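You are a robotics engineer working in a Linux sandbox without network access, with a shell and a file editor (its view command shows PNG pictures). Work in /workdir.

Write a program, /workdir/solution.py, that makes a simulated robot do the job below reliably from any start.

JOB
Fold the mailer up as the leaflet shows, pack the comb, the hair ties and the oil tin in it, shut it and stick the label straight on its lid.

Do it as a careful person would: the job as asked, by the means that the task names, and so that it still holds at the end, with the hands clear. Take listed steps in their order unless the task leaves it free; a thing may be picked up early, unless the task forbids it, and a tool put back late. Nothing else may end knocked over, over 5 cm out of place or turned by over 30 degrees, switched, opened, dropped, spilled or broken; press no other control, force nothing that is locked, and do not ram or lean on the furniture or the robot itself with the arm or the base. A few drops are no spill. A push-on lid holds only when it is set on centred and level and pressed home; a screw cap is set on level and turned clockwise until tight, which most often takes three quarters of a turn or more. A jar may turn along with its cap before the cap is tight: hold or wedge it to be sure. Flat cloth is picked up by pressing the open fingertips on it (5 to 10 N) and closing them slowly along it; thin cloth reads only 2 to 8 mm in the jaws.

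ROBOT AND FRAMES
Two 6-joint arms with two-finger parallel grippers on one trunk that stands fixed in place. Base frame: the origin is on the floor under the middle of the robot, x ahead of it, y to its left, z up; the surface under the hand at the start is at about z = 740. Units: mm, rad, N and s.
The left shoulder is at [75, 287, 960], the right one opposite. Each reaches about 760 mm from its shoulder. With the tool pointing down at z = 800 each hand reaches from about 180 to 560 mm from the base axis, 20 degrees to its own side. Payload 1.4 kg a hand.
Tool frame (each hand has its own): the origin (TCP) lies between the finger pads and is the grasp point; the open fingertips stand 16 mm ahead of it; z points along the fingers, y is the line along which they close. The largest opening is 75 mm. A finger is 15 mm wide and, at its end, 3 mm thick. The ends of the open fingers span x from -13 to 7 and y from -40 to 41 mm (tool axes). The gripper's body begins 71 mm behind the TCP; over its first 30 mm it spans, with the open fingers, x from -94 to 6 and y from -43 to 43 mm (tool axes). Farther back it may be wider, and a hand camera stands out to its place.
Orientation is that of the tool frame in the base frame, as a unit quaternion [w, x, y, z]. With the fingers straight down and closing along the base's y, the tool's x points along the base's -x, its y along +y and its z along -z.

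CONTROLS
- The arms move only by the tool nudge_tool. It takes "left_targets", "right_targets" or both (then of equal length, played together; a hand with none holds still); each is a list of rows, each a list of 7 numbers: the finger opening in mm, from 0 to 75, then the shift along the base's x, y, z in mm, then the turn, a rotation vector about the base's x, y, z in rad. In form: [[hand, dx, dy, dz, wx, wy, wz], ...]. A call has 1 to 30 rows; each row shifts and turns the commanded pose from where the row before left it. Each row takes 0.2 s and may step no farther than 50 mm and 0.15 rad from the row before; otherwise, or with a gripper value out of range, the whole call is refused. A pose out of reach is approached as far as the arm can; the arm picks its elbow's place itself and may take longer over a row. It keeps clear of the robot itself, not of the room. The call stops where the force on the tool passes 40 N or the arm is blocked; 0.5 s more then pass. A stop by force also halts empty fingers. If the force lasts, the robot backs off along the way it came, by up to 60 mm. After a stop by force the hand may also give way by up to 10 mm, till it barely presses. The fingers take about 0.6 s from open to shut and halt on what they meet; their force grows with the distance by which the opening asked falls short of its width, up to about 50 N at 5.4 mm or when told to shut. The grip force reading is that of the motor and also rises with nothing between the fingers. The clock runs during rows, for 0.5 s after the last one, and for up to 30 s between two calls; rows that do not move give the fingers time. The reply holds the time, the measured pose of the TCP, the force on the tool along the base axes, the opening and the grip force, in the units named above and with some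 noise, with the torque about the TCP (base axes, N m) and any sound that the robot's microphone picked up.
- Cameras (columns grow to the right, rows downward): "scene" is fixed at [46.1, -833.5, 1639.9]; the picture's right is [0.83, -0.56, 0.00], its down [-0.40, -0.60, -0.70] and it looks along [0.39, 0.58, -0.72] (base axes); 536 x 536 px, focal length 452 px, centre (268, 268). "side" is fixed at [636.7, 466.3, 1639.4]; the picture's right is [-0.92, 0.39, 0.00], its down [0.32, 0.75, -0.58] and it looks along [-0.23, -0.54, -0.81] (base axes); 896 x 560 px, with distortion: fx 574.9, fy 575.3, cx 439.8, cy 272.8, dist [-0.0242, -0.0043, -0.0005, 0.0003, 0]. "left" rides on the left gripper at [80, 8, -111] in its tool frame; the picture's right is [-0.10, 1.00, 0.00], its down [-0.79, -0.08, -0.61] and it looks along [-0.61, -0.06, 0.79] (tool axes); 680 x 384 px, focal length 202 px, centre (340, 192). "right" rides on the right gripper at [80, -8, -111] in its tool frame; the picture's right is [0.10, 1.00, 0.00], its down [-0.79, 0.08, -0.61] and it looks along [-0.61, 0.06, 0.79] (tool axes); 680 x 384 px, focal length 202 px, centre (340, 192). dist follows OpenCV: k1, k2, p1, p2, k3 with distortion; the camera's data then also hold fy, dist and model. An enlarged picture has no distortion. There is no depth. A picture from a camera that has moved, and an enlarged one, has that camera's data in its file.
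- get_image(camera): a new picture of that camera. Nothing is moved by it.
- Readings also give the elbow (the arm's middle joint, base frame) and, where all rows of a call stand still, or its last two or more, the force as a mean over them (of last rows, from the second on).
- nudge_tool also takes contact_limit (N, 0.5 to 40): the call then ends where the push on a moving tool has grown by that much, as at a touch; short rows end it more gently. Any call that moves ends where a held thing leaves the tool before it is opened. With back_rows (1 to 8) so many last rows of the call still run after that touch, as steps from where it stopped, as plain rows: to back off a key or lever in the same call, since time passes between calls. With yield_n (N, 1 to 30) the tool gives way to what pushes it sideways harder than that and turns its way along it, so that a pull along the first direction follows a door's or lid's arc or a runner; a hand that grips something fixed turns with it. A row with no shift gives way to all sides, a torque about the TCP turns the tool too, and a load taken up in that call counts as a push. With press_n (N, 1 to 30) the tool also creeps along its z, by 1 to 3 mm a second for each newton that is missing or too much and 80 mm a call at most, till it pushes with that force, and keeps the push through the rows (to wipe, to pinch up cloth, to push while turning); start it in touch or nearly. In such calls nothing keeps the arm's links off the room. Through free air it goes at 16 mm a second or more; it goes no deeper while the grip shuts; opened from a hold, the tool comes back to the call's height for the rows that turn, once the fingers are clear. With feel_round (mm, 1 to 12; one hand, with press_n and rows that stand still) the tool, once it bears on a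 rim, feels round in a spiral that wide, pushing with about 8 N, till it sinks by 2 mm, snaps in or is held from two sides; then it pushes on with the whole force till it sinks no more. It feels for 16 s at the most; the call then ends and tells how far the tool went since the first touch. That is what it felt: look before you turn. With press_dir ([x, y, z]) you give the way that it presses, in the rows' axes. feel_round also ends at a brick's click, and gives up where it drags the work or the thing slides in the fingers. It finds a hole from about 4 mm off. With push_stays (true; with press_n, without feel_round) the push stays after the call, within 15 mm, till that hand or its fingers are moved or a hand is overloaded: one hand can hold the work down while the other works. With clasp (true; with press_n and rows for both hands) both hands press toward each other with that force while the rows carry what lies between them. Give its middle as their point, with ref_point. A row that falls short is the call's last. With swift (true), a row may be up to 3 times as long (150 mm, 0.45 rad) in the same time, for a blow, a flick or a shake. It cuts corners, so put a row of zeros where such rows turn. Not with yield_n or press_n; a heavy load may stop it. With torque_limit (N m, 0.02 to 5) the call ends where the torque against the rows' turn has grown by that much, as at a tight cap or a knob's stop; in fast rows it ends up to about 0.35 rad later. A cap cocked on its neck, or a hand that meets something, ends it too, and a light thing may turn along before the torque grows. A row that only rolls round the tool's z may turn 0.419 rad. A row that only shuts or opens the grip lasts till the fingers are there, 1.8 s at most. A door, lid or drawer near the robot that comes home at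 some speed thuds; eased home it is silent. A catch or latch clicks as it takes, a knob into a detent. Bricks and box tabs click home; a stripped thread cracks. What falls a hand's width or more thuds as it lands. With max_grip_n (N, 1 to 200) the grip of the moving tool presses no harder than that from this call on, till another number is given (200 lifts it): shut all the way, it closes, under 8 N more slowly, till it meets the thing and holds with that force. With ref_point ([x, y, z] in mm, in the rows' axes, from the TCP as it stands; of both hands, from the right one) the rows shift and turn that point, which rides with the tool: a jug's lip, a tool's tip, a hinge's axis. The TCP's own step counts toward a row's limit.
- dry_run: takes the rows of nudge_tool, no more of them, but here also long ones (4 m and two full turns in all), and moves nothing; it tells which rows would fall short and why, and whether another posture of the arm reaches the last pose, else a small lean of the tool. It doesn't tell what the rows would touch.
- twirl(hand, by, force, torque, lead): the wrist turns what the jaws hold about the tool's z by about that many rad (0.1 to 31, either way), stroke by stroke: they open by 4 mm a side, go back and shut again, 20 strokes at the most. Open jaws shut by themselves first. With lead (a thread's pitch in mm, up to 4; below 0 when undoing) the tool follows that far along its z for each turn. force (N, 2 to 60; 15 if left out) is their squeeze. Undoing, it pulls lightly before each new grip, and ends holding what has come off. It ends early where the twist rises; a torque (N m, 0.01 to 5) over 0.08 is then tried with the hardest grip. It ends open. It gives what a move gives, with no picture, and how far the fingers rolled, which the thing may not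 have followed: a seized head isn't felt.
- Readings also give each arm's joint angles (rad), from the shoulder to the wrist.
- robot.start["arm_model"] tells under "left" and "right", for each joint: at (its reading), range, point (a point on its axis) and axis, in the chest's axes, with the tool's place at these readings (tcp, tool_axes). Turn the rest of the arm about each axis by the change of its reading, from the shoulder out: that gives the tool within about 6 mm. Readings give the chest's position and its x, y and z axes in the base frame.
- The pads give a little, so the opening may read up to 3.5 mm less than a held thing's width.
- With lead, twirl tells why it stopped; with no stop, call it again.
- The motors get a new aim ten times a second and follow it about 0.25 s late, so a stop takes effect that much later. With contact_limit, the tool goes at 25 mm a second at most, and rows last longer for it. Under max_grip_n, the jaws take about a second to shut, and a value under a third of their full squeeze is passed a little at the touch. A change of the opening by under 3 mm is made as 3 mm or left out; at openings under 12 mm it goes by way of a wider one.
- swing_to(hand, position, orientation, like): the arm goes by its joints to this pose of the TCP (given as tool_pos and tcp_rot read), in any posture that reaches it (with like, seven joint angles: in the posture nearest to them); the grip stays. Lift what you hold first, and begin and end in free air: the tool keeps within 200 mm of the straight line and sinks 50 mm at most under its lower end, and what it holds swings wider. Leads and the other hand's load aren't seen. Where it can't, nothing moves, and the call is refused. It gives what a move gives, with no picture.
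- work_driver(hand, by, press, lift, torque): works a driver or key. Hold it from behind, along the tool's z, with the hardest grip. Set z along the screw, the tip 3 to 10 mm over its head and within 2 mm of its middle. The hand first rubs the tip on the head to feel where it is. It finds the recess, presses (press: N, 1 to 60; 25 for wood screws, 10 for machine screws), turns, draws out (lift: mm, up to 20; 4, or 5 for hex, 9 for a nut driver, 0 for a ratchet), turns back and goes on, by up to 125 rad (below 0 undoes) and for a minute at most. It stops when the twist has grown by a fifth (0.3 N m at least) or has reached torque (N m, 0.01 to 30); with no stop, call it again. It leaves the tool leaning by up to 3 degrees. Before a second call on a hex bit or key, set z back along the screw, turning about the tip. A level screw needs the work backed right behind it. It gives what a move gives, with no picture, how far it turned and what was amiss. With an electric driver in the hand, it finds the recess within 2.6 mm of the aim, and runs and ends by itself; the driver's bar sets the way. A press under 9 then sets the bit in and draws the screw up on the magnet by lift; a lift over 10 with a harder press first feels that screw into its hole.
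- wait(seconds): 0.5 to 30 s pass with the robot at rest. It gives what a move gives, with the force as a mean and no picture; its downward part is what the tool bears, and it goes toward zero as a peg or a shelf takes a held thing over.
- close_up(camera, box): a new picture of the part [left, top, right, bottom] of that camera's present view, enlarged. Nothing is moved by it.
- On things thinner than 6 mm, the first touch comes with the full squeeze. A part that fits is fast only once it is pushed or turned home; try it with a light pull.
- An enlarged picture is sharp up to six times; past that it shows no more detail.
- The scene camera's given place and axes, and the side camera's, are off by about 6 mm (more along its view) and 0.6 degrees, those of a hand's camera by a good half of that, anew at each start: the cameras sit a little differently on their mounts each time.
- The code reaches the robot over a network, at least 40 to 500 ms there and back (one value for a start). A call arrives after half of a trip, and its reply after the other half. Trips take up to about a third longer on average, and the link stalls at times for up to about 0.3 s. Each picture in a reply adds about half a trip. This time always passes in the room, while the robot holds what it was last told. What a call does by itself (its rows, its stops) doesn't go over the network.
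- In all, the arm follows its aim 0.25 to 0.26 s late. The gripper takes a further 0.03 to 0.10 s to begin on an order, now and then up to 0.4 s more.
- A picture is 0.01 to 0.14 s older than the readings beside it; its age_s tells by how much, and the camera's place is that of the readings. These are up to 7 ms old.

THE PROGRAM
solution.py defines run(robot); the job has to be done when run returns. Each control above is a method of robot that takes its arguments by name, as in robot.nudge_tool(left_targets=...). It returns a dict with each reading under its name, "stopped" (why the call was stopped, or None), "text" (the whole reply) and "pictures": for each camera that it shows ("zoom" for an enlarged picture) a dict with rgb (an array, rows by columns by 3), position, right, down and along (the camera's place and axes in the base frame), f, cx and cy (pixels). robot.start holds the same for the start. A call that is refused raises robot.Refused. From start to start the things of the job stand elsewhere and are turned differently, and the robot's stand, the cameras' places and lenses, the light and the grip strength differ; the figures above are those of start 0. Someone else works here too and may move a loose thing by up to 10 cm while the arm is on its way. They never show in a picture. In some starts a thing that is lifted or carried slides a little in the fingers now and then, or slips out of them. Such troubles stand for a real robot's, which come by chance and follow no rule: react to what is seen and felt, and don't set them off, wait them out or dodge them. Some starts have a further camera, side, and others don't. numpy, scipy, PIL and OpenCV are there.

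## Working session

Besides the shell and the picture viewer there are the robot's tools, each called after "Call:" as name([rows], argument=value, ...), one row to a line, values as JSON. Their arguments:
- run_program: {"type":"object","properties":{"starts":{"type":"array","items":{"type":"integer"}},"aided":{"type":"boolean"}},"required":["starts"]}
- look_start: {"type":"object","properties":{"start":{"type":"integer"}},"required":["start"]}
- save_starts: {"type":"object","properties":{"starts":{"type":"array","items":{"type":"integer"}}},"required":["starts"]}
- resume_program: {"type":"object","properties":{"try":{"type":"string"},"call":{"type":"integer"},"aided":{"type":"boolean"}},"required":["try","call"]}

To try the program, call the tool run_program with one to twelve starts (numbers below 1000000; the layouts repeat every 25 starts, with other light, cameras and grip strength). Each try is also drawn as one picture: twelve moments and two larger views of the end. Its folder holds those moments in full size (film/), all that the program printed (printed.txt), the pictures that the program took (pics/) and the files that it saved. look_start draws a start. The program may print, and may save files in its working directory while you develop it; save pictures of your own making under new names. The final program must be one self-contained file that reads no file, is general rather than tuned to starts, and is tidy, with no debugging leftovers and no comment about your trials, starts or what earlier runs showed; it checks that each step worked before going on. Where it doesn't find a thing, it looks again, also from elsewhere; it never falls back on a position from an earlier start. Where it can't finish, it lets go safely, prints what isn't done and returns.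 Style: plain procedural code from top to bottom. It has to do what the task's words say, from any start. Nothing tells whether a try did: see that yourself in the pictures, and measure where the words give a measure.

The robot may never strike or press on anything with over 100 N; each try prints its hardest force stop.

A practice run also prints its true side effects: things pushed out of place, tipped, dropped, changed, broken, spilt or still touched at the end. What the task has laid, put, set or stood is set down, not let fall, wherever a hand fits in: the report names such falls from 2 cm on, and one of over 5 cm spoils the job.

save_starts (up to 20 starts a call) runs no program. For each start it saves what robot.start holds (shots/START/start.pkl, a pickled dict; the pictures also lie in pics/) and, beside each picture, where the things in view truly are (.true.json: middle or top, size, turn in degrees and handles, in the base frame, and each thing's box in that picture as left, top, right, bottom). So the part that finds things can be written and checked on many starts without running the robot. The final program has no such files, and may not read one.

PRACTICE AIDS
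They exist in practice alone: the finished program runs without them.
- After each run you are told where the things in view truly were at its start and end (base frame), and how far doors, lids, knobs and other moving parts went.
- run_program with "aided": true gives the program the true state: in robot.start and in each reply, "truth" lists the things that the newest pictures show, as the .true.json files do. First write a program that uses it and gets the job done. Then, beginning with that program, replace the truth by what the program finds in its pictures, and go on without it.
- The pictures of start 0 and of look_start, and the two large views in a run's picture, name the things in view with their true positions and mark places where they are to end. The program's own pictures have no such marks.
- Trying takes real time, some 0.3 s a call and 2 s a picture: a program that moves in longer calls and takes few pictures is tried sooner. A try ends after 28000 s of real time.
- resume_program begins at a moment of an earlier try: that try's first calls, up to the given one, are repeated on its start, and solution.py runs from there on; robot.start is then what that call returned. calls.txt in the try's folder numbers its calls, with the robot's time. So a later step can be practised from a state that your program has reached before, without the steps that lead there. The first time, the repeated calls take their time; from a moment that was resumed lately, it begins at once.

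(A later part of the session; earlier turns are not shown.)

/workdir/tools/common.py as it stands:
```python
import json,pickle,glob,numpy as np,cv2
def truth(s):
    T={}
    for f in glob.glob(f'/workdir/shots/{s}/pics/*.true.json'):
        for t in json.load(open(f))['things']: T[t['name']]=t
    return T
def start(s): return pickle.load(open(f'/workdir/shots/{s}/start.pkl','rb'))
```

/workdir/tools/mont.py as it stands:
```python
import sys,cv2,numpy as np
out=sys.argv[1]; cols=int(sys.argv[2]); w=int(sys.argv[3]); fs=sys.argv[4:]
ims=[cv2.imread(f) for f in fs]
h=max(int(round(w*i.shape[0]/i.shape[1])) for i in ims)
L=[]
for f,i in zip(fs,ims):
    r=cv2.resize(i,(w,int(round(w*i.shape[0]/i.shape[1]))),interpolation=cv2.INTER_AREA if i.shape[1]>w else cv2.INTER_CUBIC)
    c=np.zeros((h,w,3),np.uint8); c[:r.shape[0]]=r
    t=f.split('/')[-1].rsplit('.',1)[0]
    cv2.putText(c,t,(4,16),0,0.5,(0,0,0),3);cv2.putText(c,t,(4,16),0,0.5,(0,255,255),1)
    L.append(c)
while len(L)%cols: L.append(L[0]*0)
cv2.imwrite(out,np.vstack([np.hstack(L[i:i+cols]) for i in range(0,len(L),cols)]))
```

View /workdir/view/a.png

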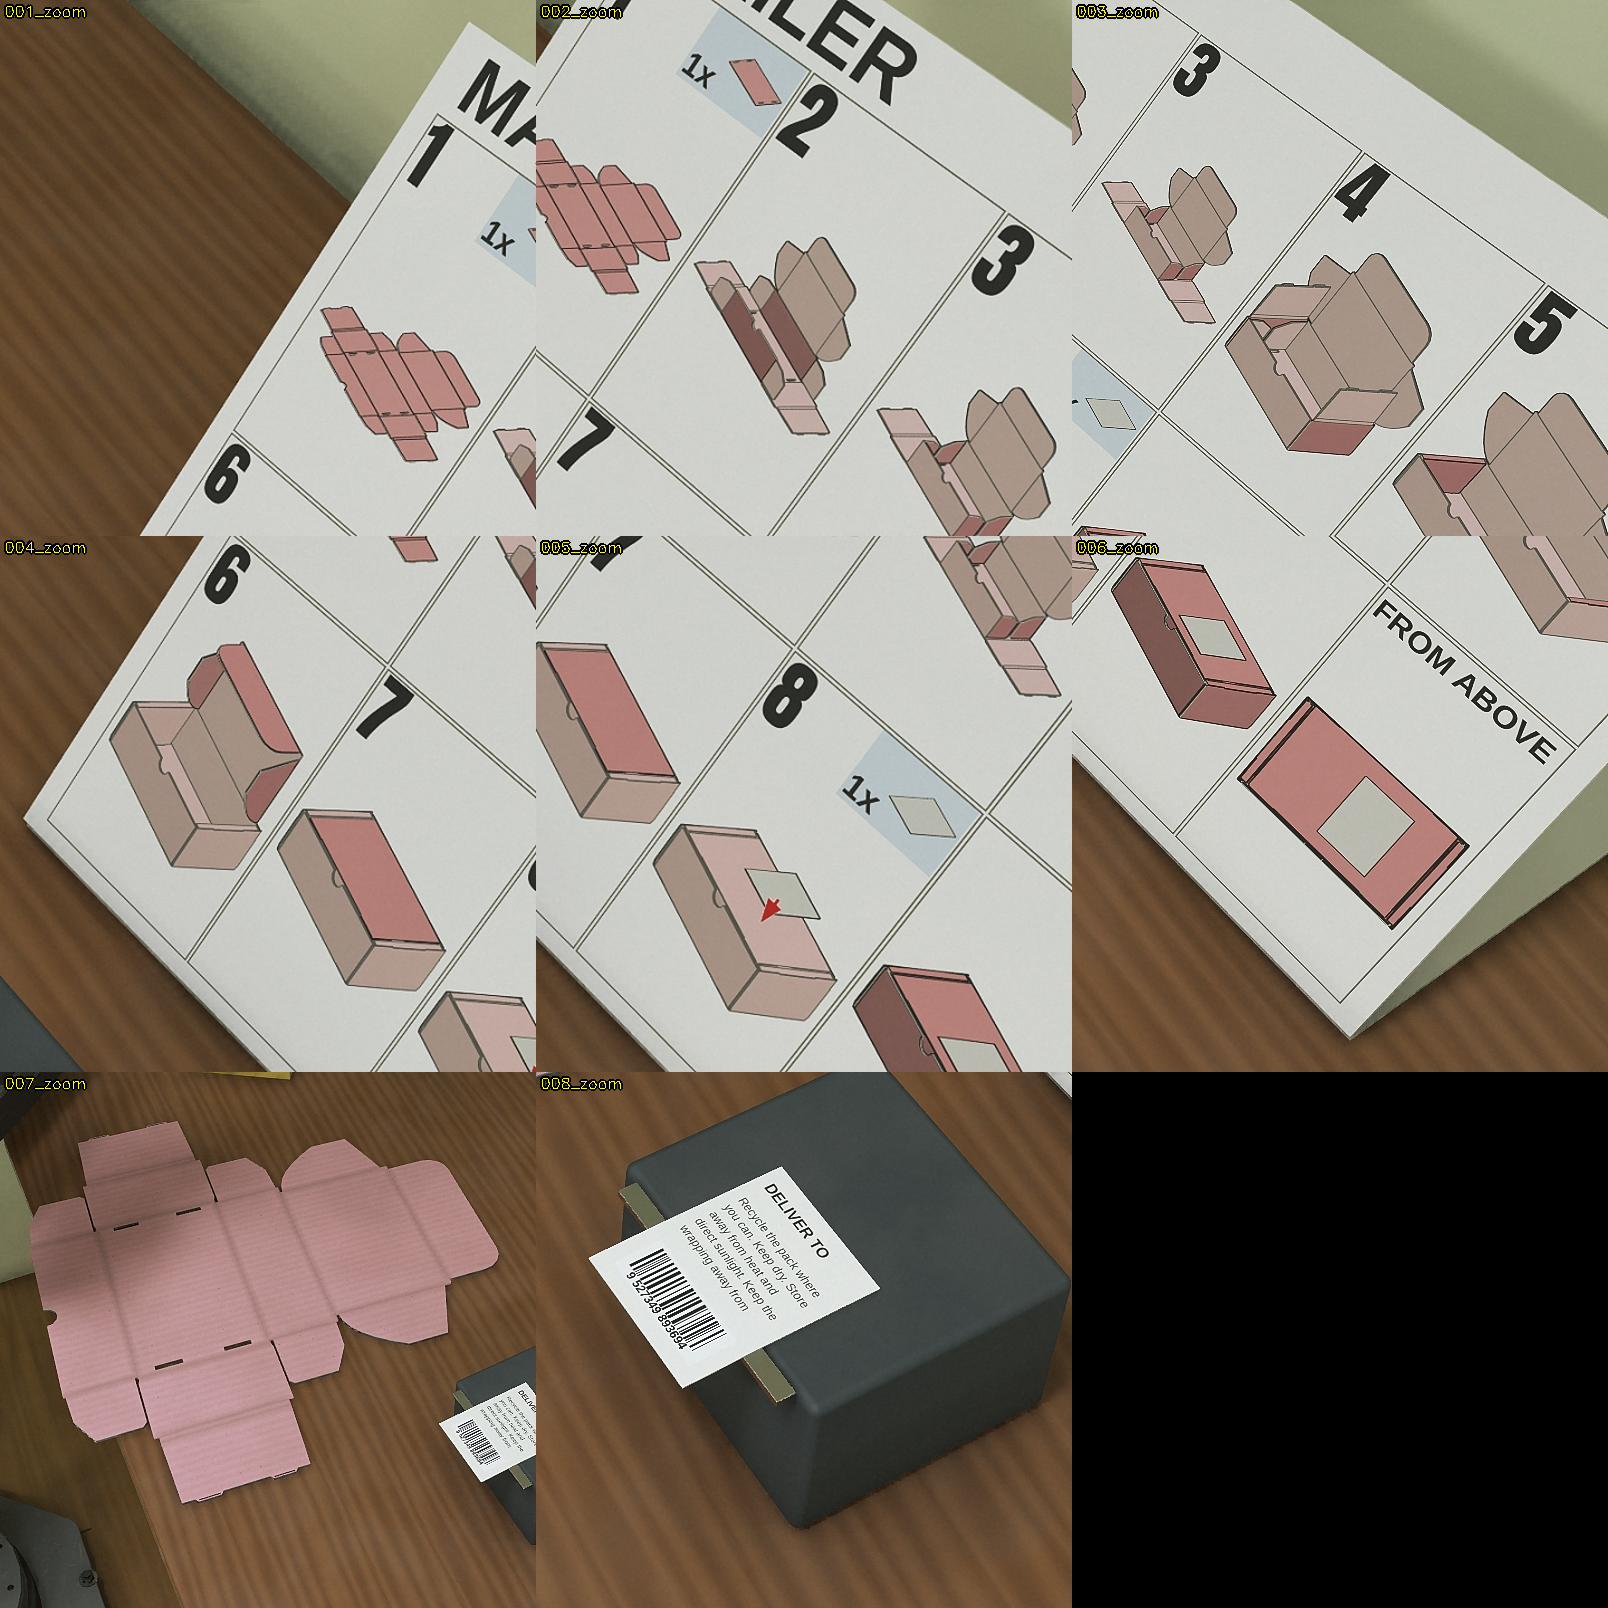

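```bash
cd /workdir; python3 - <<'E'
import sys; sys.path.insert(0,'tools')
from common import *
from collections import defaultdict
D=defaultdict(list)
for s in range(25):
    T=truth(s); m=T['mailer']; c=np.array(m['centre'][:2])
    # refine yaw using far parts
    a=np.radians(m['yaw']); R=np.array([[np.cos(a),np.sin(a)],[-np.sin(a),np.cos(a)]])
    for n,t in T.items():
        if 'moves' in t:
            h=t.get('handles',[[np.nan]*3])[0]
            D[n].append(np.r_[R@(np.array(t['centre'][:2])-c),R@(np.array(t['pivot'][:2])-c),R@(np.array(h[:2])-c),R@np.array(t['axis'][:2]),t['shut_open']])
    if 'label feeder' in T: print(s,T['label feeder'],T['label'])
    for n in T:
        if not n.startswith('mailer') and n not in('comb','hair ties','oil tin','label'): print(s,n,T[n])
for n,v in D.items(): print(n,len(v),np.round(np.mean(v,0),1))
E
```

```text
7 {'name': 'label feeder', 'centre': [476.0, -273.0, 777.0], 'size': [120.0, 118.0, 75.0], 'yaw': -118.0, 'tilt': 0, 'foot_top_z': [740.0, 815.0], 'box': [11, 166, 146, 250]} {'name': 'label', 'centre': [438.0, -253.0, 815.0], 'size': [60.0, 80.0, 0.0], 'yaw': -118.0, 'tilt': 0, 'foot_top_z': [815.0, 816.0], 'box': [23, 179, 89, 226]}
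7 label feeder {'name': 'label feeder', 'centre': [476.0, -273.0, 777.0], 'size': [120.0, 118.0, 75.0], 'yaw': -118.0, 'tilt': 0, 'foot_top_z': [740.0, 815.0], 'box': [11, 166, 146, 250]}
mailer back wall 23 [ 0.1 91.7  0.1 58.9  nan  nan  1.  -0.  90.   0. ]
mailer left front ear 19 [-121.4  -90.   -95.   -92.1 -142.   -86.     0.     1.    90.     0. ]
mailer left inner wall 17 [-202.1    0.3 -170.2    0.3 -226.3    0.4    0.     1.    90.     0. ]
mailer left wall top 18 [-167.     0.4 -163.2    0.3    nan    nan    0.     1.    90.     0. ]
mailer left outer wall 22 [-1.309e+02  1.000e-01 -9.830e+01 -1.000e-01        nan        nan
  0.000e+00  1.000e+00  9.000e+01  0.000e+00]
mailer front wall 19 [  0.1 -91.3  -0.  -59.    nan   nan  -1.    0.   90.    0. ]
mailer right back ear 18 [121.3  90.1  94.9  92.2 141.7  86.2   0.   -1.   90.    0. ]
mailer right outer wall 22 [ 1.311e+02 -0.000e+00  9.840e+01 -1.000e-01        nan        nan
 -0.000e+00 -1.000e+00  9.000e+01  0.000e+00]
mailer left back ear 16 [-121.2   90.3  -94.8   92.4 -141.8   86.3    0.     1.    90.     0. ]
mailer lid 6 [-3.000e-01  1.815e+02 -1.000e-01  1.239e+02        nan        nan
  1.000e+00  0.000e+00  9.000e+01  0.000e+00]
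mailer right front ear 21 [121.2 -90.2  95.  -92.2 141.9 -86.2  -0.   -1.   90.    0. ]
mailer right wall top 20 [ 1.669e+02  1.000e-01  1.634e+02  1.000e-01        nan        nan
  0.000e+00 -1.000e+00  9.000e+01  0.000e+00]
mailer right inner wall 12 [ 2.022e+02  4.000e-01  1.701e+02  2.000e-01  2.266e+02  2.000e-01
  0.000e+00 -1.000e+00  9.000e+01  0.000e+00]
mailer right lid wing 5 [111.4 182.   87.3 179.7 135.4 193.7   0.   -1.   90.    0. ]
mailer left lid wing 7 [-111.1  182.4  -87.1  180.  -134.7  194.1    0.     1.    90.     0. ]
mailer tuck flap 4 [-4.000e-01  2.676e+02 -2.000e-01  2.386e+02  0.000e+00  2.886e+02
  1.000e+00 -0.000e+00  9.000e+01  0.000e+00]
```

View /workdir/runs/004_start11/film.png

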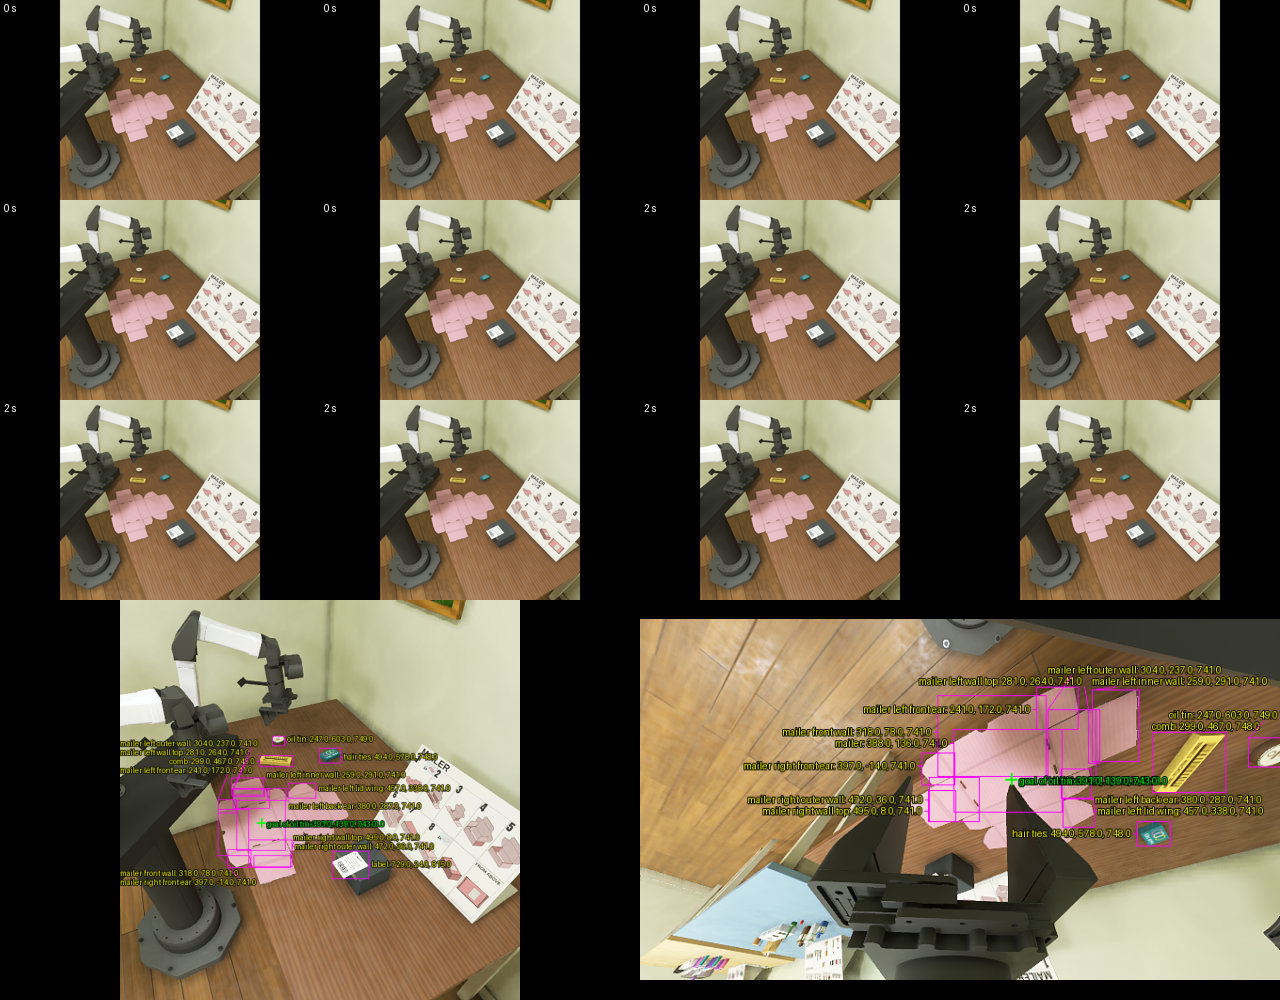

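```bash
cd /workdir
cat > solution.py <<'E'
import numpy as np, cv2, pickle
def run(robot):
    T={t['name']:t for t in robot.start['truth']}
    m=T['mailer']; a=np.radians(m['yaw']); R=np.array([[np.cos(a),-np.sin(a),0],[np.sin(a),np.cos(a),0],[0,0,1]])
    out=[]
    robot.nudge_tool(left_targets=[[75,0,25,5,0,0,0]]*10,right_targets=[[75,0,-35,5,0,0,0]]*10)
    for cam in ('scene','side'):
        p=robot.start['pictures'][cam]
        def pr(X):
            d=np.array(m['centre'])+R@np.array(X)-p['position']
            return np.array([p['cx']+p['f']*d@p['right']/(d@p['along']),p['cy']+p['f']*d@p['down']/(d@p['along'])])
        for c,h in [((0,80,0),260),((-160,0,0),100),((160,0,0),100),((0,210,0),130),((0,-60,0),130)]:
            P=np.array([pr(np.array(c)+[i*h,j*h,0]) for i in(-1,1) for j in(-1,1)])
            H,W=p['rgb'].shape[:2]
            b=[max(0,P[:,0].min()),max(0,P[:,1].min()),min(W,P[:,0].max()),min(H,P[:,1].max())]
            r=robot.close_up(camera=cam,box=[int(v) for v in b])
            out.append(r['pictures']['zoom'])
    pickle.dump((m,out),open('z.pkl','wb'))
E
```

```text
(no output)
```

Call:
run_program(starts=[22], aided=true)

```text
start 22: the program ran to its end; ended at 6 s after 11 calls; force stops 0; side effects: none; picture: runs/005_start22/film.png
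truly, at the start (base frame, mm): mailer middle [313.0, -4.0, 741.0], turned -68.0 degrees; comb middle [619.0, 320.0, 748.0], turned 14.0 degrees; mailer inside top [317.0, -2.0, 743.0], turned -68.0 degrees; hair ties middle [435.0, 397.0, 748.0], turned 43.0 degrees; oil tin middle [360.0, 240.0, 749.0], turned -49.0 degrees; label middle [412.0, -304.0, 815.0], turned -96.0 degrees; mailer front wall middle [228.0, -37.0, 741.0], turned to 0.0 degrees (shut 90.0, open 0.0); mailer left inner wall middle [239.0, 184.0, 741.0], turned to 0.0 degrees (shut 90.0, open 0.0); mailer left back ear middle [352.0, 142.0, 741.0], turned to 0.0 degrees (shut 90.0, open 0.0); mailer left wall top middle [252.0, 152.0, 741.0], turned to 0.0 degrees (shut 90.0, open 0.0); mailer right front ear middle [274.0, -149.0, 741.0], turned to -0.0 degrees (shut 90.0, open 0.0); mailer left outer wall middle [265.0, 118.0, 741.0], turned to -0.0 degrees (shut 90.0, open 0.0); mailer left front ear middle [185.0, 76.0, 741.0], turned to -0.0 degrees (shut 90.0, open 0.0); mailer right outer wall middle [362.0, -125.0, 741.0], turned to -0.0 degrees (shut 90.0, open 0.0); mailer left lid wing middle [442.0, 167.0, 741.0], turned to 0.0 degrees (shut 90.0, open 0.0); mailer back wall middle [399.0, 30.0, 741.0], turned to -0.0 degrees (shut 90.0, open 0.0)
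truly, at the end (base frame, mm): mailer middle [313.0, -4.0, 741.0], turned -68.0 degrees; comb middle [619.0, 320.0, 748.0], turned 14.0 degrees; mailer inside top [317.0, -2.0, 743.0], turned -68.0 degrees; hair ties middle [435.0, 397.0, 748.0], turned 43.0 degrees; oil tin middle [360.0, 240.0, 749.0], turned -49.0 degrees; label middle [412.0, -304.0, 815.0], turned -96.0 degrees; label feeder middle [454.0, -308.0, 777.0], turned -96.0 degrees; mailer right inner wall middle [388.0, -191.0, 741.0], turned to 0.0 degrees (shut 90.0, open 0.0); mailer right front ear middle [274.0, -149.0, 741.0], turned to -0.0 degrees (shut 90.0, open 0.0); mailer right wall top middle [375.0, -159.0, 741.0], turned to 0.0 degrees (shut 90.0, open 0.0); mailer right outer wall middle [362.0, -125.0, 741.0], turned to -0.0 degrees (shut 90.0, open 0.0); mailer left inner wall middle [239.0, 184.0, 741.0], turned to 0.0 degrees (shut 90.0, open 0.0); mailer left wall top middle [252.0, 152.0, 741.0], turned to 0.0 degrees (shut 90.0, open 0.0); mailer left lid wing middle [442.0, 167.0, 741.0], turned to 0.0 degrees (shut 90.0, open 0.0); mailer left back ear middle [352.0, 142.0, 741.0], turned to 0.0 degrees (shut 90.0, open 0.0); mailer right back ear middle [442.0, -83.0, 741.0], turned to 0.0 degrees (shut 90.0, open 0.0)
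truly, parts that move: mailer front wall turns from 90 (shut) to 0 (open) degrees: 0 at the start, 0 to 0 on the way, 0 at the end; mailer left inner wall turns from 90 (shut) to 0 (open) degrees: 0 at the start, 0 to 0 on the way, 0 at the end; mailer left back ear turns from 90 (shut) to 0 (open) degrees: 0 at the start, 0 to 0 on the way, 0 at the end; mailer left wall top turns from 90 (shut) to 0 (open) degrees: 0 at the start, 0 to 0 on the way, 0 at the end; mailer right front ear turns from 90 (shut) to 0 (open) degrees: -0 at the start, -0 to -0 on the way, -0 at the end; mailer left outer wall turns from 90 (shut) to 0 (open) degrees: -0 at the start, -0 to -0 on the way, -0 at the end; mailer left front ear turns from 90 (shut) to 0 (open) degrees: -0 at the start, -0 to -0 on the way, -0 at the end; mailer right outer wall turns from 90 (shut) to 0 (open) degrees: -0 at the start, -0 to -0 on the way, -0 at the end
```

```bash
cd /workdir; d=$(ls -d runs/* | tail -1); ls $d; python3 - <<E
import pickle,numpy as np,cv2
m,out=pickle.load(open('$d/z.pkl','rb'))
a=np.radians(m['yaw']); R=np.array([[np.cos(a),-np.sin(a),0],[np.sin(a),np.cos(a),0],[0,0,1]])
k=2.0
xs=np.arange(-260,260,1/k); ys=np.arange(320,-150,-1/k)
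X,Y=np.meshgrid(xs,ys); P=np.stack([X,Y,X*0+2],-1)@R.T+np.array(m['centre'])
res=[]
for grp in (out[:5],out[5:]):
    img=np.zeros(X.shape+(3,),np.uint8)
    for p in grp:
        d=P-p['position']; z=d@p['along']
        u=(p['cx']+p['f']*(d@p['right'])/z-0.5).astype('f4'); v=(p['cy']+p['f']*(d@p['down'])/z-0.5).astype('f4')
        w=cv2.remap(p['rgb'],u,v,cv2.INTER_CUBIC); H,W=p['rgb'].shape[:2]
        ok=(u>1)&(v>1)&(u<W-2)&(v<H-2); img[ok]=w[ok]
    res.append(img[:,:,::-1])
cv2.imwrite('view/top_scene.png',res[0]);cv2.imwrite('view/top_side.png',res[1])
cv2.imwrite('view/a.png',np.hstack(res))
E
```

```text
calls.txt
film
film.png
pics
printed.txt
solution.py
z.pkl
```

View /workdir/view/a.png

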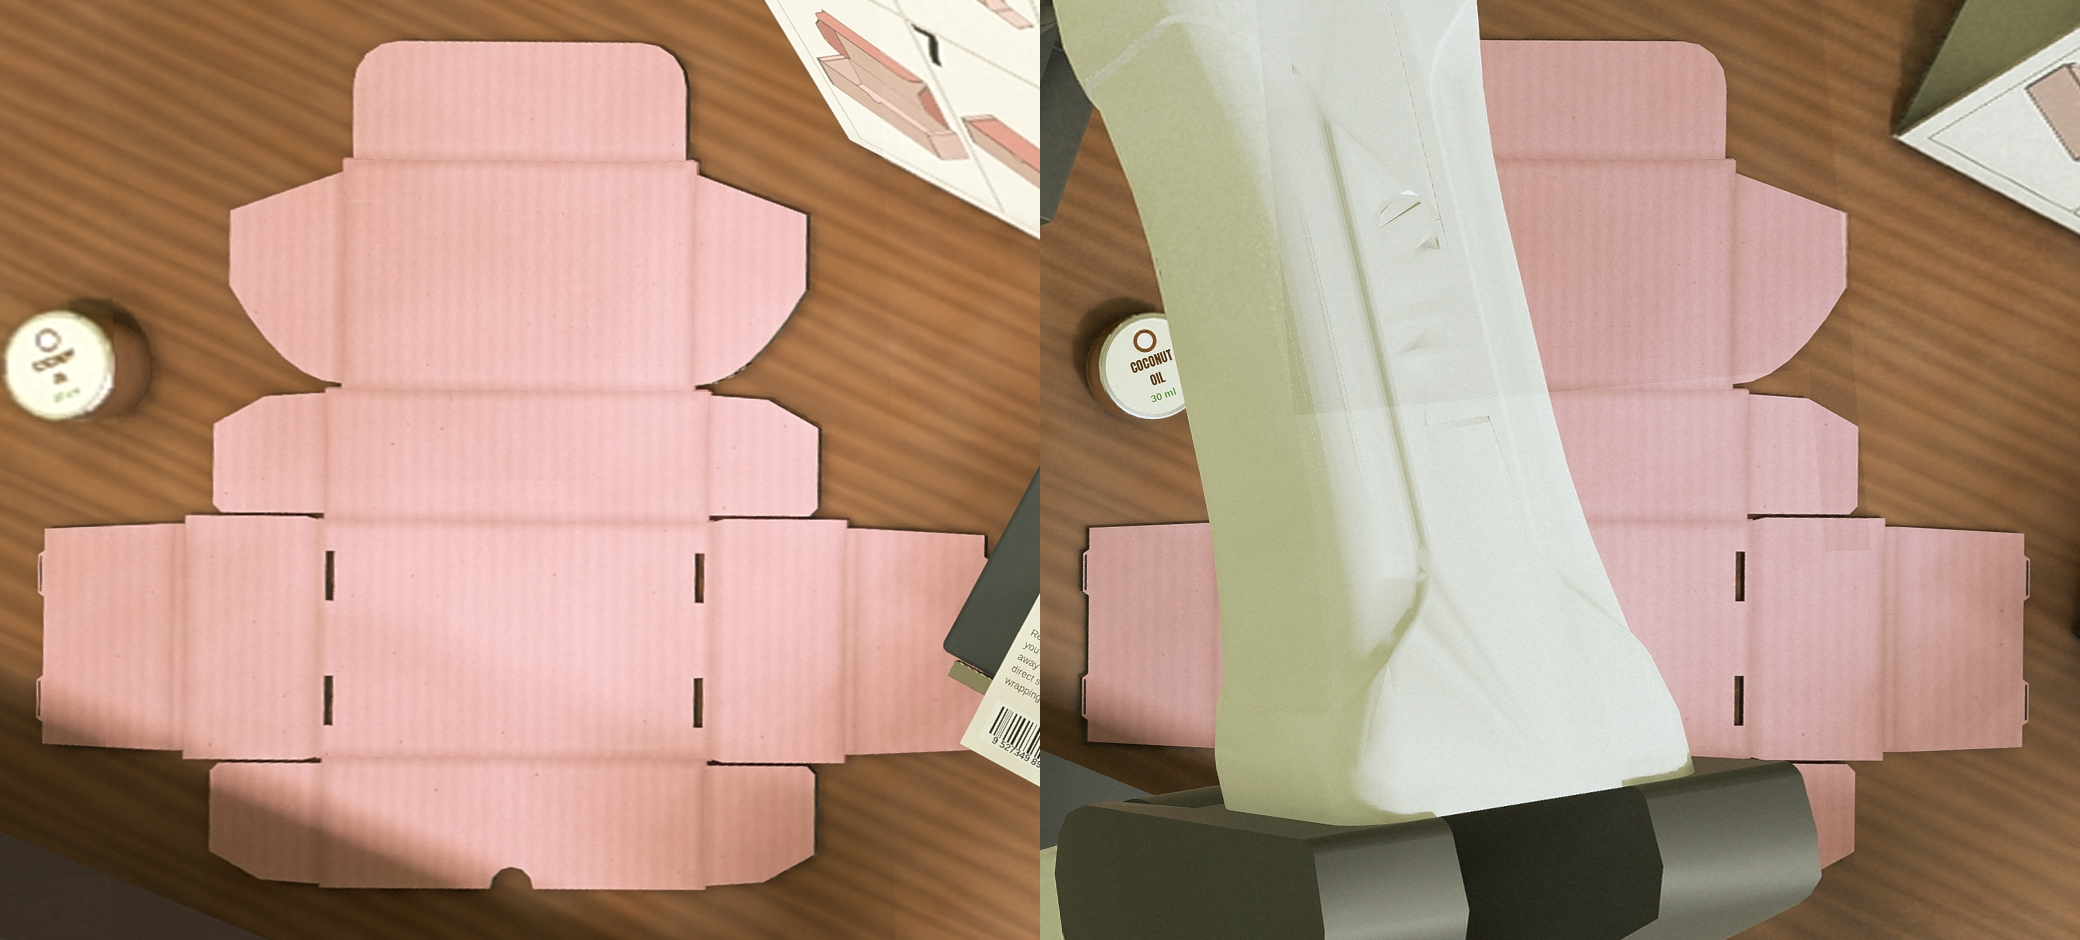

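```bash
cd /workdir; mkdir -p dev; cat > dev/kin.py <<'E'
import numpy as np, cv2, pickle, time
from scipy.spatial.transform import Rotation as Rot
A=lambda *v: np.array(v[0] if len(v)==1 else v,float)
def rot(v): return cv2.Rodrigues(np.asarray(v,float).reshape(3,1))[0]
def rvec(R): return Rot.from_matrix(R).as_rotvec()
def qmat(q): return Rot.from_quat([q[1],q[2],q[3],q[0]]).as_matrix()
def unit(v): v=np.asarray(v,float); return v/np.linalg.norm(v)
def T(R=None,p=(0,0,0)):
    M=np.eye(4)
    if R is not None: M[:3,:3]=R
    M[:3,3]=p; return M
def Rz(deg): return rot([0,0,np.radians(deg)])
def Ry(deg): return rot([0,np.radians(deg),0])
def Rx(deg): return rot([np.radians(deg),0,0])
DOWN=np.diag([-1.,1,-1])
J=[0,1,3,4,5,6]
def make_arm(start,h):
    m=start['arm_model'][h]; C=A(start['chest position'])
    U,_,V=np.linalg.svd(A(m['tool_axes']).T)
    return dict(at=A(m['at'])[J],lo=A(m['range'])[J,0],hi=A(m['range'])[J,1],pt=A(m['point'])[J]+C,ax=A([unit(m['axis'][j]) for j in J]),tool=T(U@V,A(m['tcp'])+C))
def fk(arm,q,full=False):
    M=np.eye(4); P=[];X=[]
    for i in range(6):
        P.append(M[:3,:3]@arm['pt'][i]+M[:3,3]); X.append(M[:3,:3]@arm['ax'][i])
        R=rot(arm['ax'][i]*(q[i]-arm['at'][i])); M=M@T(R,arm['pt'][i]-R@arm['pt'][i])
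    M=M@arm['tool']
    return (M,A(P),A(X)) if full else M
def jac(arm,q):
    M,P,X=fk(arm,q,True)
    return M,np.vstack([np.cross(X,M[:3,3]-P).T,X.T])
def ik(arm,G,q,margin=0.03,n=60):
    q=A(q).copy(); W=A(1,1,1,200,200,200)
    for _ in range(n):
        M,Jm=jac(arm,q); e=np.r_[G[:3,3]-M[:3,3],rvec(G[:3,:3]@M[:3,:3].T)]*W
        if np.linalg.norm(e)<0.2: break
        Jw=Jm*W[:,None]; d=np.linalg.solve(Jw.T@Jw+25*np.eye(6),Jw.T@e)
        q=np.clip(q+d*min(1,0.4/np.abs(d).max()),arm['lo']+margin,arm['hi']-margin)
    return q,np.linalg.norm(e)
def pose(r,h): return T(qmat(r[h+'_tcp_rot']),r[h+'_tool_pos'])
E
cat > dev/e1.py <<'E'
def run(robot):
    log=[]; st={'r':robot.start}
    cmd={h:pose(robot.start,h) for h in('left','right')}
    def keep(tag,r):
        st['r']=r; log.append((tag,{k:v for k,v in r.items() if k in('pictures','truth') or k.startswith(('left_','right_','clock','stopped'))},{h:cmd[h].copy() for h in cmd}))
    def go(h,G,w=75):
        d=G[:3,3]-cmd[h][:3,3]; v=rvec(G[:3,:3]@cmd[h][:3,:3].T)
        n=int(max(np.linalg.norm(d)/35,np.linalg.norm(v)/0.12))+1
        r=robot.nudge_tool(**{h+'_targets':[[w,*(d/n),*(v/n)]]*n}); cmd[h]=G.copy(); keep('go',r)
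        M=pose(r,h); print(h,np.round(G[:3,3]),'err',np.round(M[:3,3]-G[:3,3],1),np.round(np.degrees(rvec(M[:3,:3]@G[:3,:3].T)),1),r[h+'_ft_force'],r['stopped'])
    park={'left':T(DOWN,(300,420,980)),'right':T(DOWN,(260,-420,980))}
    go('left',park['left'])
    for h,s in(('right',-1),('left',1)):
        for R,p in [(DOWN,(400,0,900)),(DOWN,(400,0,850)),(DOWN,(400,0,900)),(Rz(-45*s)@DOWN,(350,-30*s,860)),(Rz(-90*s)@DOWN,(330,-60*s,860)),(Rz(-45*s)@DOWN,(350,-30*s,860)),
                    (Ry(-30)@DOWN,(420,0,830)),(Rz(-60*s)@Ry(-40)@DOWN,(350,30*s,820)),(Rz(-60*s)@Rx(30*s)@DOWN,(350,0,860)),(Rz(30*s)@DOWN,(380,100*s,860)),(Ry(-20)@DOWN,(520,50*s,880))]:
            go(h,T(R,p)); keep('pic_'+h,robot.get_image(camera=h))
        go(h,T(DOWN,(400,0,900)))
        for k in range(4):
            go(h,T(DOWN,cmd[h][:3,3]+[0,0,3]))
        for k in range(4):
            go(h,T(DOWN,cmd[h][:3,3]+[0,3,0]))
        go(h,park[h])
    pickle.dump(log,open('log.pkl','wb'))
E
cat dev/kin.py dev/e1.py > solution.py
```

```text
(no output)
```

Call:
run_program(starts=[22], aided=true)

```text
start 22: the program ran to its end; ended at 80 s after 65 calls; force stops 0; side effects: none; picture: runs/006_start22/film.png
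truly, at the start (base frame, mm): mailer middle [313.0, -4.0, 741.0], turned -68.0 degrees; comb middle [619.0, 320.0, 748.0], turned 14.0 degrees; mailer inside top [317.0, -2.0, 743.0], turned -68.0 degrees; hair ties middle [435.0, 397.0, 748.0], turned 43.0 degrees; oil tin middle [360.0, 240.0, 749.0], turned -49.0 degrees; label middle [412.0, -304.0, 815.0], turned -96.0 degrees; mailer front wall middle [228.0, -37.0, 741.0], turned to 0.0 degrees (shut 90.0, open 0.0); mailer left inner wall middle [239.0, 184.0, 741.0], turned to 0.0 degrees (shut 90.0, open 0.0); mailer left back ear middle [352.0, 142.0, 741.0], turned to 0.0 degrees (shut 90.0, open 0.0); mailer left wall top middle [252.0, 152.0, 741.0], turned to 0.0 degrees (shut 90.0, open 0.0); mailer right front ear middle [274.0, -149.0, 741.0], turned to -0.0 degrees (shut 90.0, open 0.0); mailer left outer wall middle [265.0, 118.0, 741.0], turned to -0.0 degrees (shut 90.0, open 0.0); mailer left front ear middle [185.0, 76.0, 741.0], turned to -0.0 degrees (shut 90.0, open 0.0); mailer right outer wall middle [362.0, -125.0, 741.0], turned to -0.0 degrees (shut 90.0, open 0.0); mailer left lid wing middle [442.0, 167.0, 741.0], turned to 0.0 degrees (shut 90.0, open 0.0); mailer back wall middle [399.0, 30.0, 741.0], turned to -0.0 degrees (shut 90.0, open 0.0)
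truly, at the end (base frame, mm): mailer middle [313.0, -4.0, 741.0], turned -68.0 degrees; comb middle [619.0, 320.0, 748.0], turned 14.0 degrees; mailer inside top [317.0, -2.0, 743.0], turned -68.0 degrees; hair ties middle [435.0, 397.0, 748.0], turned 43.0 degrees; oil tin middle [360.0, 240.0, 749.0], turned -49.0 degrees; label middle [412.0, -304.0, 815.0], turned -96.0 degrees; label feeder middle [454.0, -308.0, 777.0], turned -96.0 degrees; mailer left inner wall middle [239.0, 184.0, 741.0], turned to 0.0 degrees (shut 90.0, open 0.0); mailer left wall top middle [252.0, 152.0, 741.0], turned to 0.0 degrees (shut 90.0, open 0.0); mailer right inner wall middle [388.0, -191.0, 741.0], turned to 0.0 degrees (shut 90.0, open 0.0); mailer left back ear middle [352.0, 142.0, 741.0], turned to 0.0 degrees (shut 90.0, open 0.0); mailer right front ear middle [274.0, -149.0, 741.0], turned to -0.0 degrees (shut 90.0, open 0.0); mailer left lid wing middle [442.0, 167.0, 741.0], turned to 0.0 degrees (shut 90.0, open 0.0); mailer right wall top middle [375.0, -159.0, 741.0], turned to 0.0 degrees (shut 90.0, open 0.0); mailer left outer wall middle [265.0, 118.0, 741.0], turned to -0.0 degrees (shut 90.0, open 0.0); mailer right outer wall middle [362.0, -125.0, 741.0], turned to -0.0 degrees (shut 90.0, open 0.0)
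truly, parts that move: mailer front wall turns from 90 (shut) to 0 (open) degrees: 0 at the start, 0 to 0 on the way, 0 at the end; mailer left inner wall turns from 90 (shut) to 0 (open) degrees: 0 at the start, 0 to 0 on the way, 0 at the end; mailer left back ear turns from 90 (shut) to 0 (open) degrees: 0 at the start, 0 to 0 on the way, 0 at the end; mailer left wall top turns from 90 (shut) to 0 (open) degrees: 0 at the start, 0 to 0 on the way, 0 at the end; mailer right front ear turns from 90 (shut) to 0 (open) degrees: -0 at the start, -0 to -0 on the way, -0 at the end; mailer left outer wall turns from 90 (shut) to 0 (open) degrees: -0 at the start, -0 to -0 on the way, -0 at the end; mailer left front ear turns from 90 (shut) to 0 (open) degrees: -0 at the start, -0 to -0 on the way, -0 at the end; mailer right outer wall turns from 90 (shut) to 0 (open) degrees: -0 at the start, -0 to -0 on the way, -0 at the end
.7, -3.3, -1.3] None
right [400.   0. 903.] err [ 0.4 -1.5  3.1] [ 0.  -1.   0.3] [-4.9, -3.0, -0.2] None
right [400.   0. 906.] err [ 0.8 -1.   3.1] [ 0.1 -1.   0.3] [-5.0, -4.2, -1.6] None
right [400.   0. 909.] err [ 1.2 -0.7  4.6] [ 0.2 -1.1  0.3] [-4.9, -4.5, -1.4] None
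right [400.   0. 912.] err [ 0.3 -1.5  2.7] [ 0.  -0.9  0.3] [-4.1, -4.3, -2.0] None
right [400.   3. 912.] err [ 1.8 -1.9  5.4] [ 0.2 -1.3  0.2] [-5.4, -4.0, -1.6] None
right [400.   6. 912.] err [ 2.5 -3.1  4.4] [ 0.1 -1.1  0.1] [-4.2, -4.0, -1.4] None
right [400.   9. 912.] err [ 1.3 -4.3  4.4] [ 0.1 -1.   0.1] [-5.0, -3.8, -1.2] None
right [400.  12. 912.] err [-0.2 -5.   4.1] [ 0.2 -1.1  0.3] [-2.0, -3.3, 0.5] None
right [ 260. -420.  980.] err [-1.8  3.6 -6.4] [-0.5  1.  -2.2] [0.3, -0.6, -2.2] None
left [400.   0. 900.] err [ 4.9 -2.8  3.2] [-1.9 -1.7 -1.1] [-2.7, 1.3, -0.3] None
left [400.   0. 850.] err [-3.8  1.4 11.6] [-0.2  0.5 -0.5] [0.5, 0.2, 0.8] None
left [400.   0. 900.] err [ 1.4 -1.9  0.7] [-1.3 -0.7 -0.5] [-3.5, 2.8, -0.7] None
left [350. -30. 860.] err [-1.7  0.5  0.5] [0.2 0.9 2.4] [1.9, -2.2, 1.5] None
left [330. -60. 860.] err [-1.2  1.5  2.4] [-0.2  0.4  2.6] [-0.4, -0.9, 0.4] None
left [350. -30. 860.] err [-2.3 -0.9 -2.7] [ 0.1  0.6 -1.7] [2.5, -2.4, -0.5] None
left [420.   0. 830.] err [-10.9   2.1 -12.7] [ 2.   3.3 -2.7] [2.0, -2.1, 1.0] None
left [350.  30. 820.] err [-1.5  2.3 -8.7] [1.9 1.9 2.8] [2.3, -1.5, -0.7] None
left [350.   0. 860.] err [  3.7 -10.   -0.6] [-3.6  0.1 -1.1] [-2.0, 2.7, -0.1] None
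left [380. 100. 860.] err [-2.4  3.3 -8. ] [ 2.2  1.1 -2.2] [2.3, -1.2, -0.5] None
left [520.  50. 880.] err [ 0.6 -1.6  6. ] [-2.1 -0.6  2.4] [-4.6, 2.9, -2.0] None
left [400.   0. 900.] err [6.7 1.6 2.4] [-0.1 -2.4 -1.1] [-4.4, 4.6, -0.4] None
left [400.   0. 903.] err [0.8 1.1 3.5] [ 0.  -1.  -0.3] [-4.5, 4.0, -1.1] None
left [400.   0. 906.] err [0.2 1.5 3.6] [ 0.1 -0.9 -0.3] [-4.7, 3.2, -1.4] None
left [400.   0. 909.] err [1.1 0.9 4.8] [-0.1 -1.1 -0.2] [-3.3, 3.8, -1.0] None
left [400.   0. 912.] err [1.4 0.5 4.7] [ 0.  -1.1 -0.2] [-5.1, 3.9, -2.3] None
left [400.   3. 912.] err [ 2.2 -1.4  5.2] [ 0.  -1.1 -0.2] [1.4, 0.3, 0.0] None
left [400.   6. 912.] err [-2.8  0.2 -3.6] [ 1.1  0.5 -0.1] [2.1, -2.4, 1.2] None
left [400.   9. 912.] err [-3.3 -1.1 -8.3] [1.5 0.9 0. ] [4.0, -2.9, 0.4] None
left [400.  12. 912.] err [ -3.2  -0.6 -12. ] [1.8 1.3 0.2] [5.1, -3.6, 1.4] None
left [300. 420. 980.] err [-1.6 -3.6 -8.8] [0.6 1.1 2.2] [-0.3, 0.0, -1.8] None
```

```bash
cd /workdir; d=$(ls -d runs/* | tail -1); cat $d/printed.txt; python3 tools/mont.py view/a.png 3 560 $(ls $d/pics/*right.png | tail -11)
```

```text
left [300. 420. 980.] err [-1.  -3.3 -0.7] [ 0.8 -0.6  1.9] [-2.4, -0.8, -2.0] None
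right [400.   0. 900.] err [2.8 3.9 6.8] [ 1.3 -1.9 -0.6] [-4.1, -2.9, -0.6] None
right [400.   0. 850.] err [-3.9 -1.6 12.7] [-0.5  0.1 -0.1] [-0.2, -0.9, 1.1] None
right [400.   0. 900.] err [ 3.8  3.6 -5.4] [ 0.7 -1.1 -0.1] [-1.3, -1.6, -0.8] None
right [350.  30. 860.] err [ 0.8 -0.4  7.7] [ 0.1 -0.2 -2.4] [-0.1, 0.1, 0.8] None
right [330.  60. 860.] err [-0.4 -1.3  4.8] [ 0.4 -0.4 -2.5] [-2.6, -3.8, -1.2] None
right [350.  30. 860.] err [0.1 0.  0.3] [-0.4  0.1  2.3] [1.4, 1.8, 0.8] None
right [420.   0. 830.] err [-10.2  -1.9 -11.8] [-1.9  3.4  2.6] [3.0, 2.2, 0.0] None
right [350. -30. 820.] err [-1.2 -3.1 -8.1] [-1.8  1.7 -2.8] [1.6, 2.2, -0.5] None
right [350.   0. 860.] err [0.9 3.9 0.9] [2.5 0.2 0.8] [-2.4, -4.0, -0.8] None
right [ 380. -100.  860.] err [-2.3 -3.7 -6.6] [-2.1  1.3  2. ] [3.0, 1.1, -0.6] None
right [520. -50. 880.] err [-2.5  0.1  6.3] [ 1.7  0.1 -2.2] [-4.3, -2.6, -0.4] None
right [400.   0. 900.] err [ 7.  -1.1  3.8] [ 0.2 -2.5  1.1] [-5.7, -3.3, -1.3] None
right [400.   0. 903.] err [ 0.4 -1.5  3.1] [ 0.  -1.   0.3] [-4.9, -3.0, -0.2] None
right [400.   0. 906.] err [ 0.8 -1.   3.1] [ 0.1 -1.   0.3] [-5.0, -4.2, -1.6] None
right [400.   0. 909.] err [ 1.2 -0.7  4.6] [ 0.2 -1.1  0.3] [-4.9, -4.5, -1.4] None
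right [400.   0. 912.] err [ 0.3 -1.5  2.7] [ 0.  -0.9  0.3] [-4.1, -4.3, -2.0] None
right [400.   3. 912.] err [ 1.8 -1.9  5.4] [ 0.2 -1.3  0.2] [-5.4, -4.0, -1.6] None
right [400.   6. 912.] err [ 2.5 -3.1  4.4] [ 0.1 -1.1  0.1] [-4.2, -4.0, -1.4] None
right [400.   9. 912.] err [ 1.3 -4.3  4.4] [ 0.1 -1.   0.1] [-5.0, -3.8, -1.2] None
right [400.  12. 912.] err [-0.2 -5.   4.1] [ 0.2 -1.1  0.3] [-2.0, -3.3, 0.5] None
right [ 260. -420.  980.] err [-1.8  3.6 -6.4] [-0.5  1.  -2.2] [0.3, -0.6, -2.2] None
left [400.   0. 900.] err [ 4.9 -2.8  3.2] [-1.9 -1.7 -1.1] [-2.7, 1.3, -0.3] None
left [400.   0. 850.] err [-3.8  1.4 11.6] [-0.2  0.5 -0.5] [0.5, 0.2, 0.8] None
left [400.   0. 900.] err [ 1.4 -1.9  0.7] [-1.3 -0.7 -0.5] [-3.5, 2.8, -0.7] None
left [350. -30. 860.] err [-1.7  0.5  0.5] [0.2 0.9 2.4] [1.9, -2.2, 1.5] None
left [330. -60. 860.] err [-1.2  1.5  2.4] [-0.2  0.4  2.6] [-0.4, -0.9, 0.4] None
left [350. -30. 860.] err [-2.3 -0.9 -2.7] [ 0.1  0.6 -1.7] [2.5, -2.4, -0.5] None
left [420.   0. 830.] err [-10.9   2.1 -12.7] [ 2.   3.3 -2.7] [2.0, -2.1, 1.0] None
left [350.  30. 820.] err [-1.5  2.3 -8.7] [1.9 1.9 2.8] [2.3, -1.5, -0.7] None
left [350.   0. 860.] err [  3.7 -10.   -0.6] [-3.6  0.1 -1.1] [-2.0, 2.7, -0.1] None
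left [380. 100. 860.] err [-2.4  3.3 -8. ] [ 2.2  1.1 -2.2] [2.3, -1.2, -0.5] None
left [520.  50. 880.] err [ 0.6 -1.6  6. ] [-2.1 -0.6  2.4] [-4.6, 2.9, -2.0] None
left [400.   0. 900.] err [6.7 1.6 2.4] [-0.1 -2.4 -1.1] [-4.4, 4.6, -0.4] None
left [400.   0. 903.] err [0.8 1.1 3.5] [ 0.  -1.  -0.3] [-4.5, 4.0, -1.1] None
left [400.   0. 906.] err [0.2 1.5 3.6] [ 0.1 -0.9 -0.3] [-4.7, 3.2, -1.4] None
left [400.   0. 909.] err [1.1 0.9 4.8] [-0.1 -1.1 -0.2] [-3.3, 3.8, -1.0] None
left [400.   0. 912.] err [1.4 0.5 4.7] [ 0.  -1.1 -0.2] [-5.1, 3.9, -2.3] None
left [400.   3. 912.] err [ 2.2 -1.4  5.2] [ 0.  -1.1 -0.2] [1.4, 0.3, 0.0] None
left [400.   6. 912.] err [-2.8  0.2 -3.6] [ 1.1  0.5 -0.1] [2.1, -2.4, 1.2] None
left [400.   9. 912.] err [-3.3 -1.1 -8.3] [1.5 0.9 0. ] [4.0, -2.9, 0.4] None
left [400.  12. 912.] err [ -3.2  -0.6 -12. ] [1.8 1.3 0.2] [5.1, -3.6, 1.4] None
left [300. 420. 980.] err [-1.6 -3.6 -8.8] [0.6 1.1 2.2] [-0.3, 0.0, -1.8] None
```

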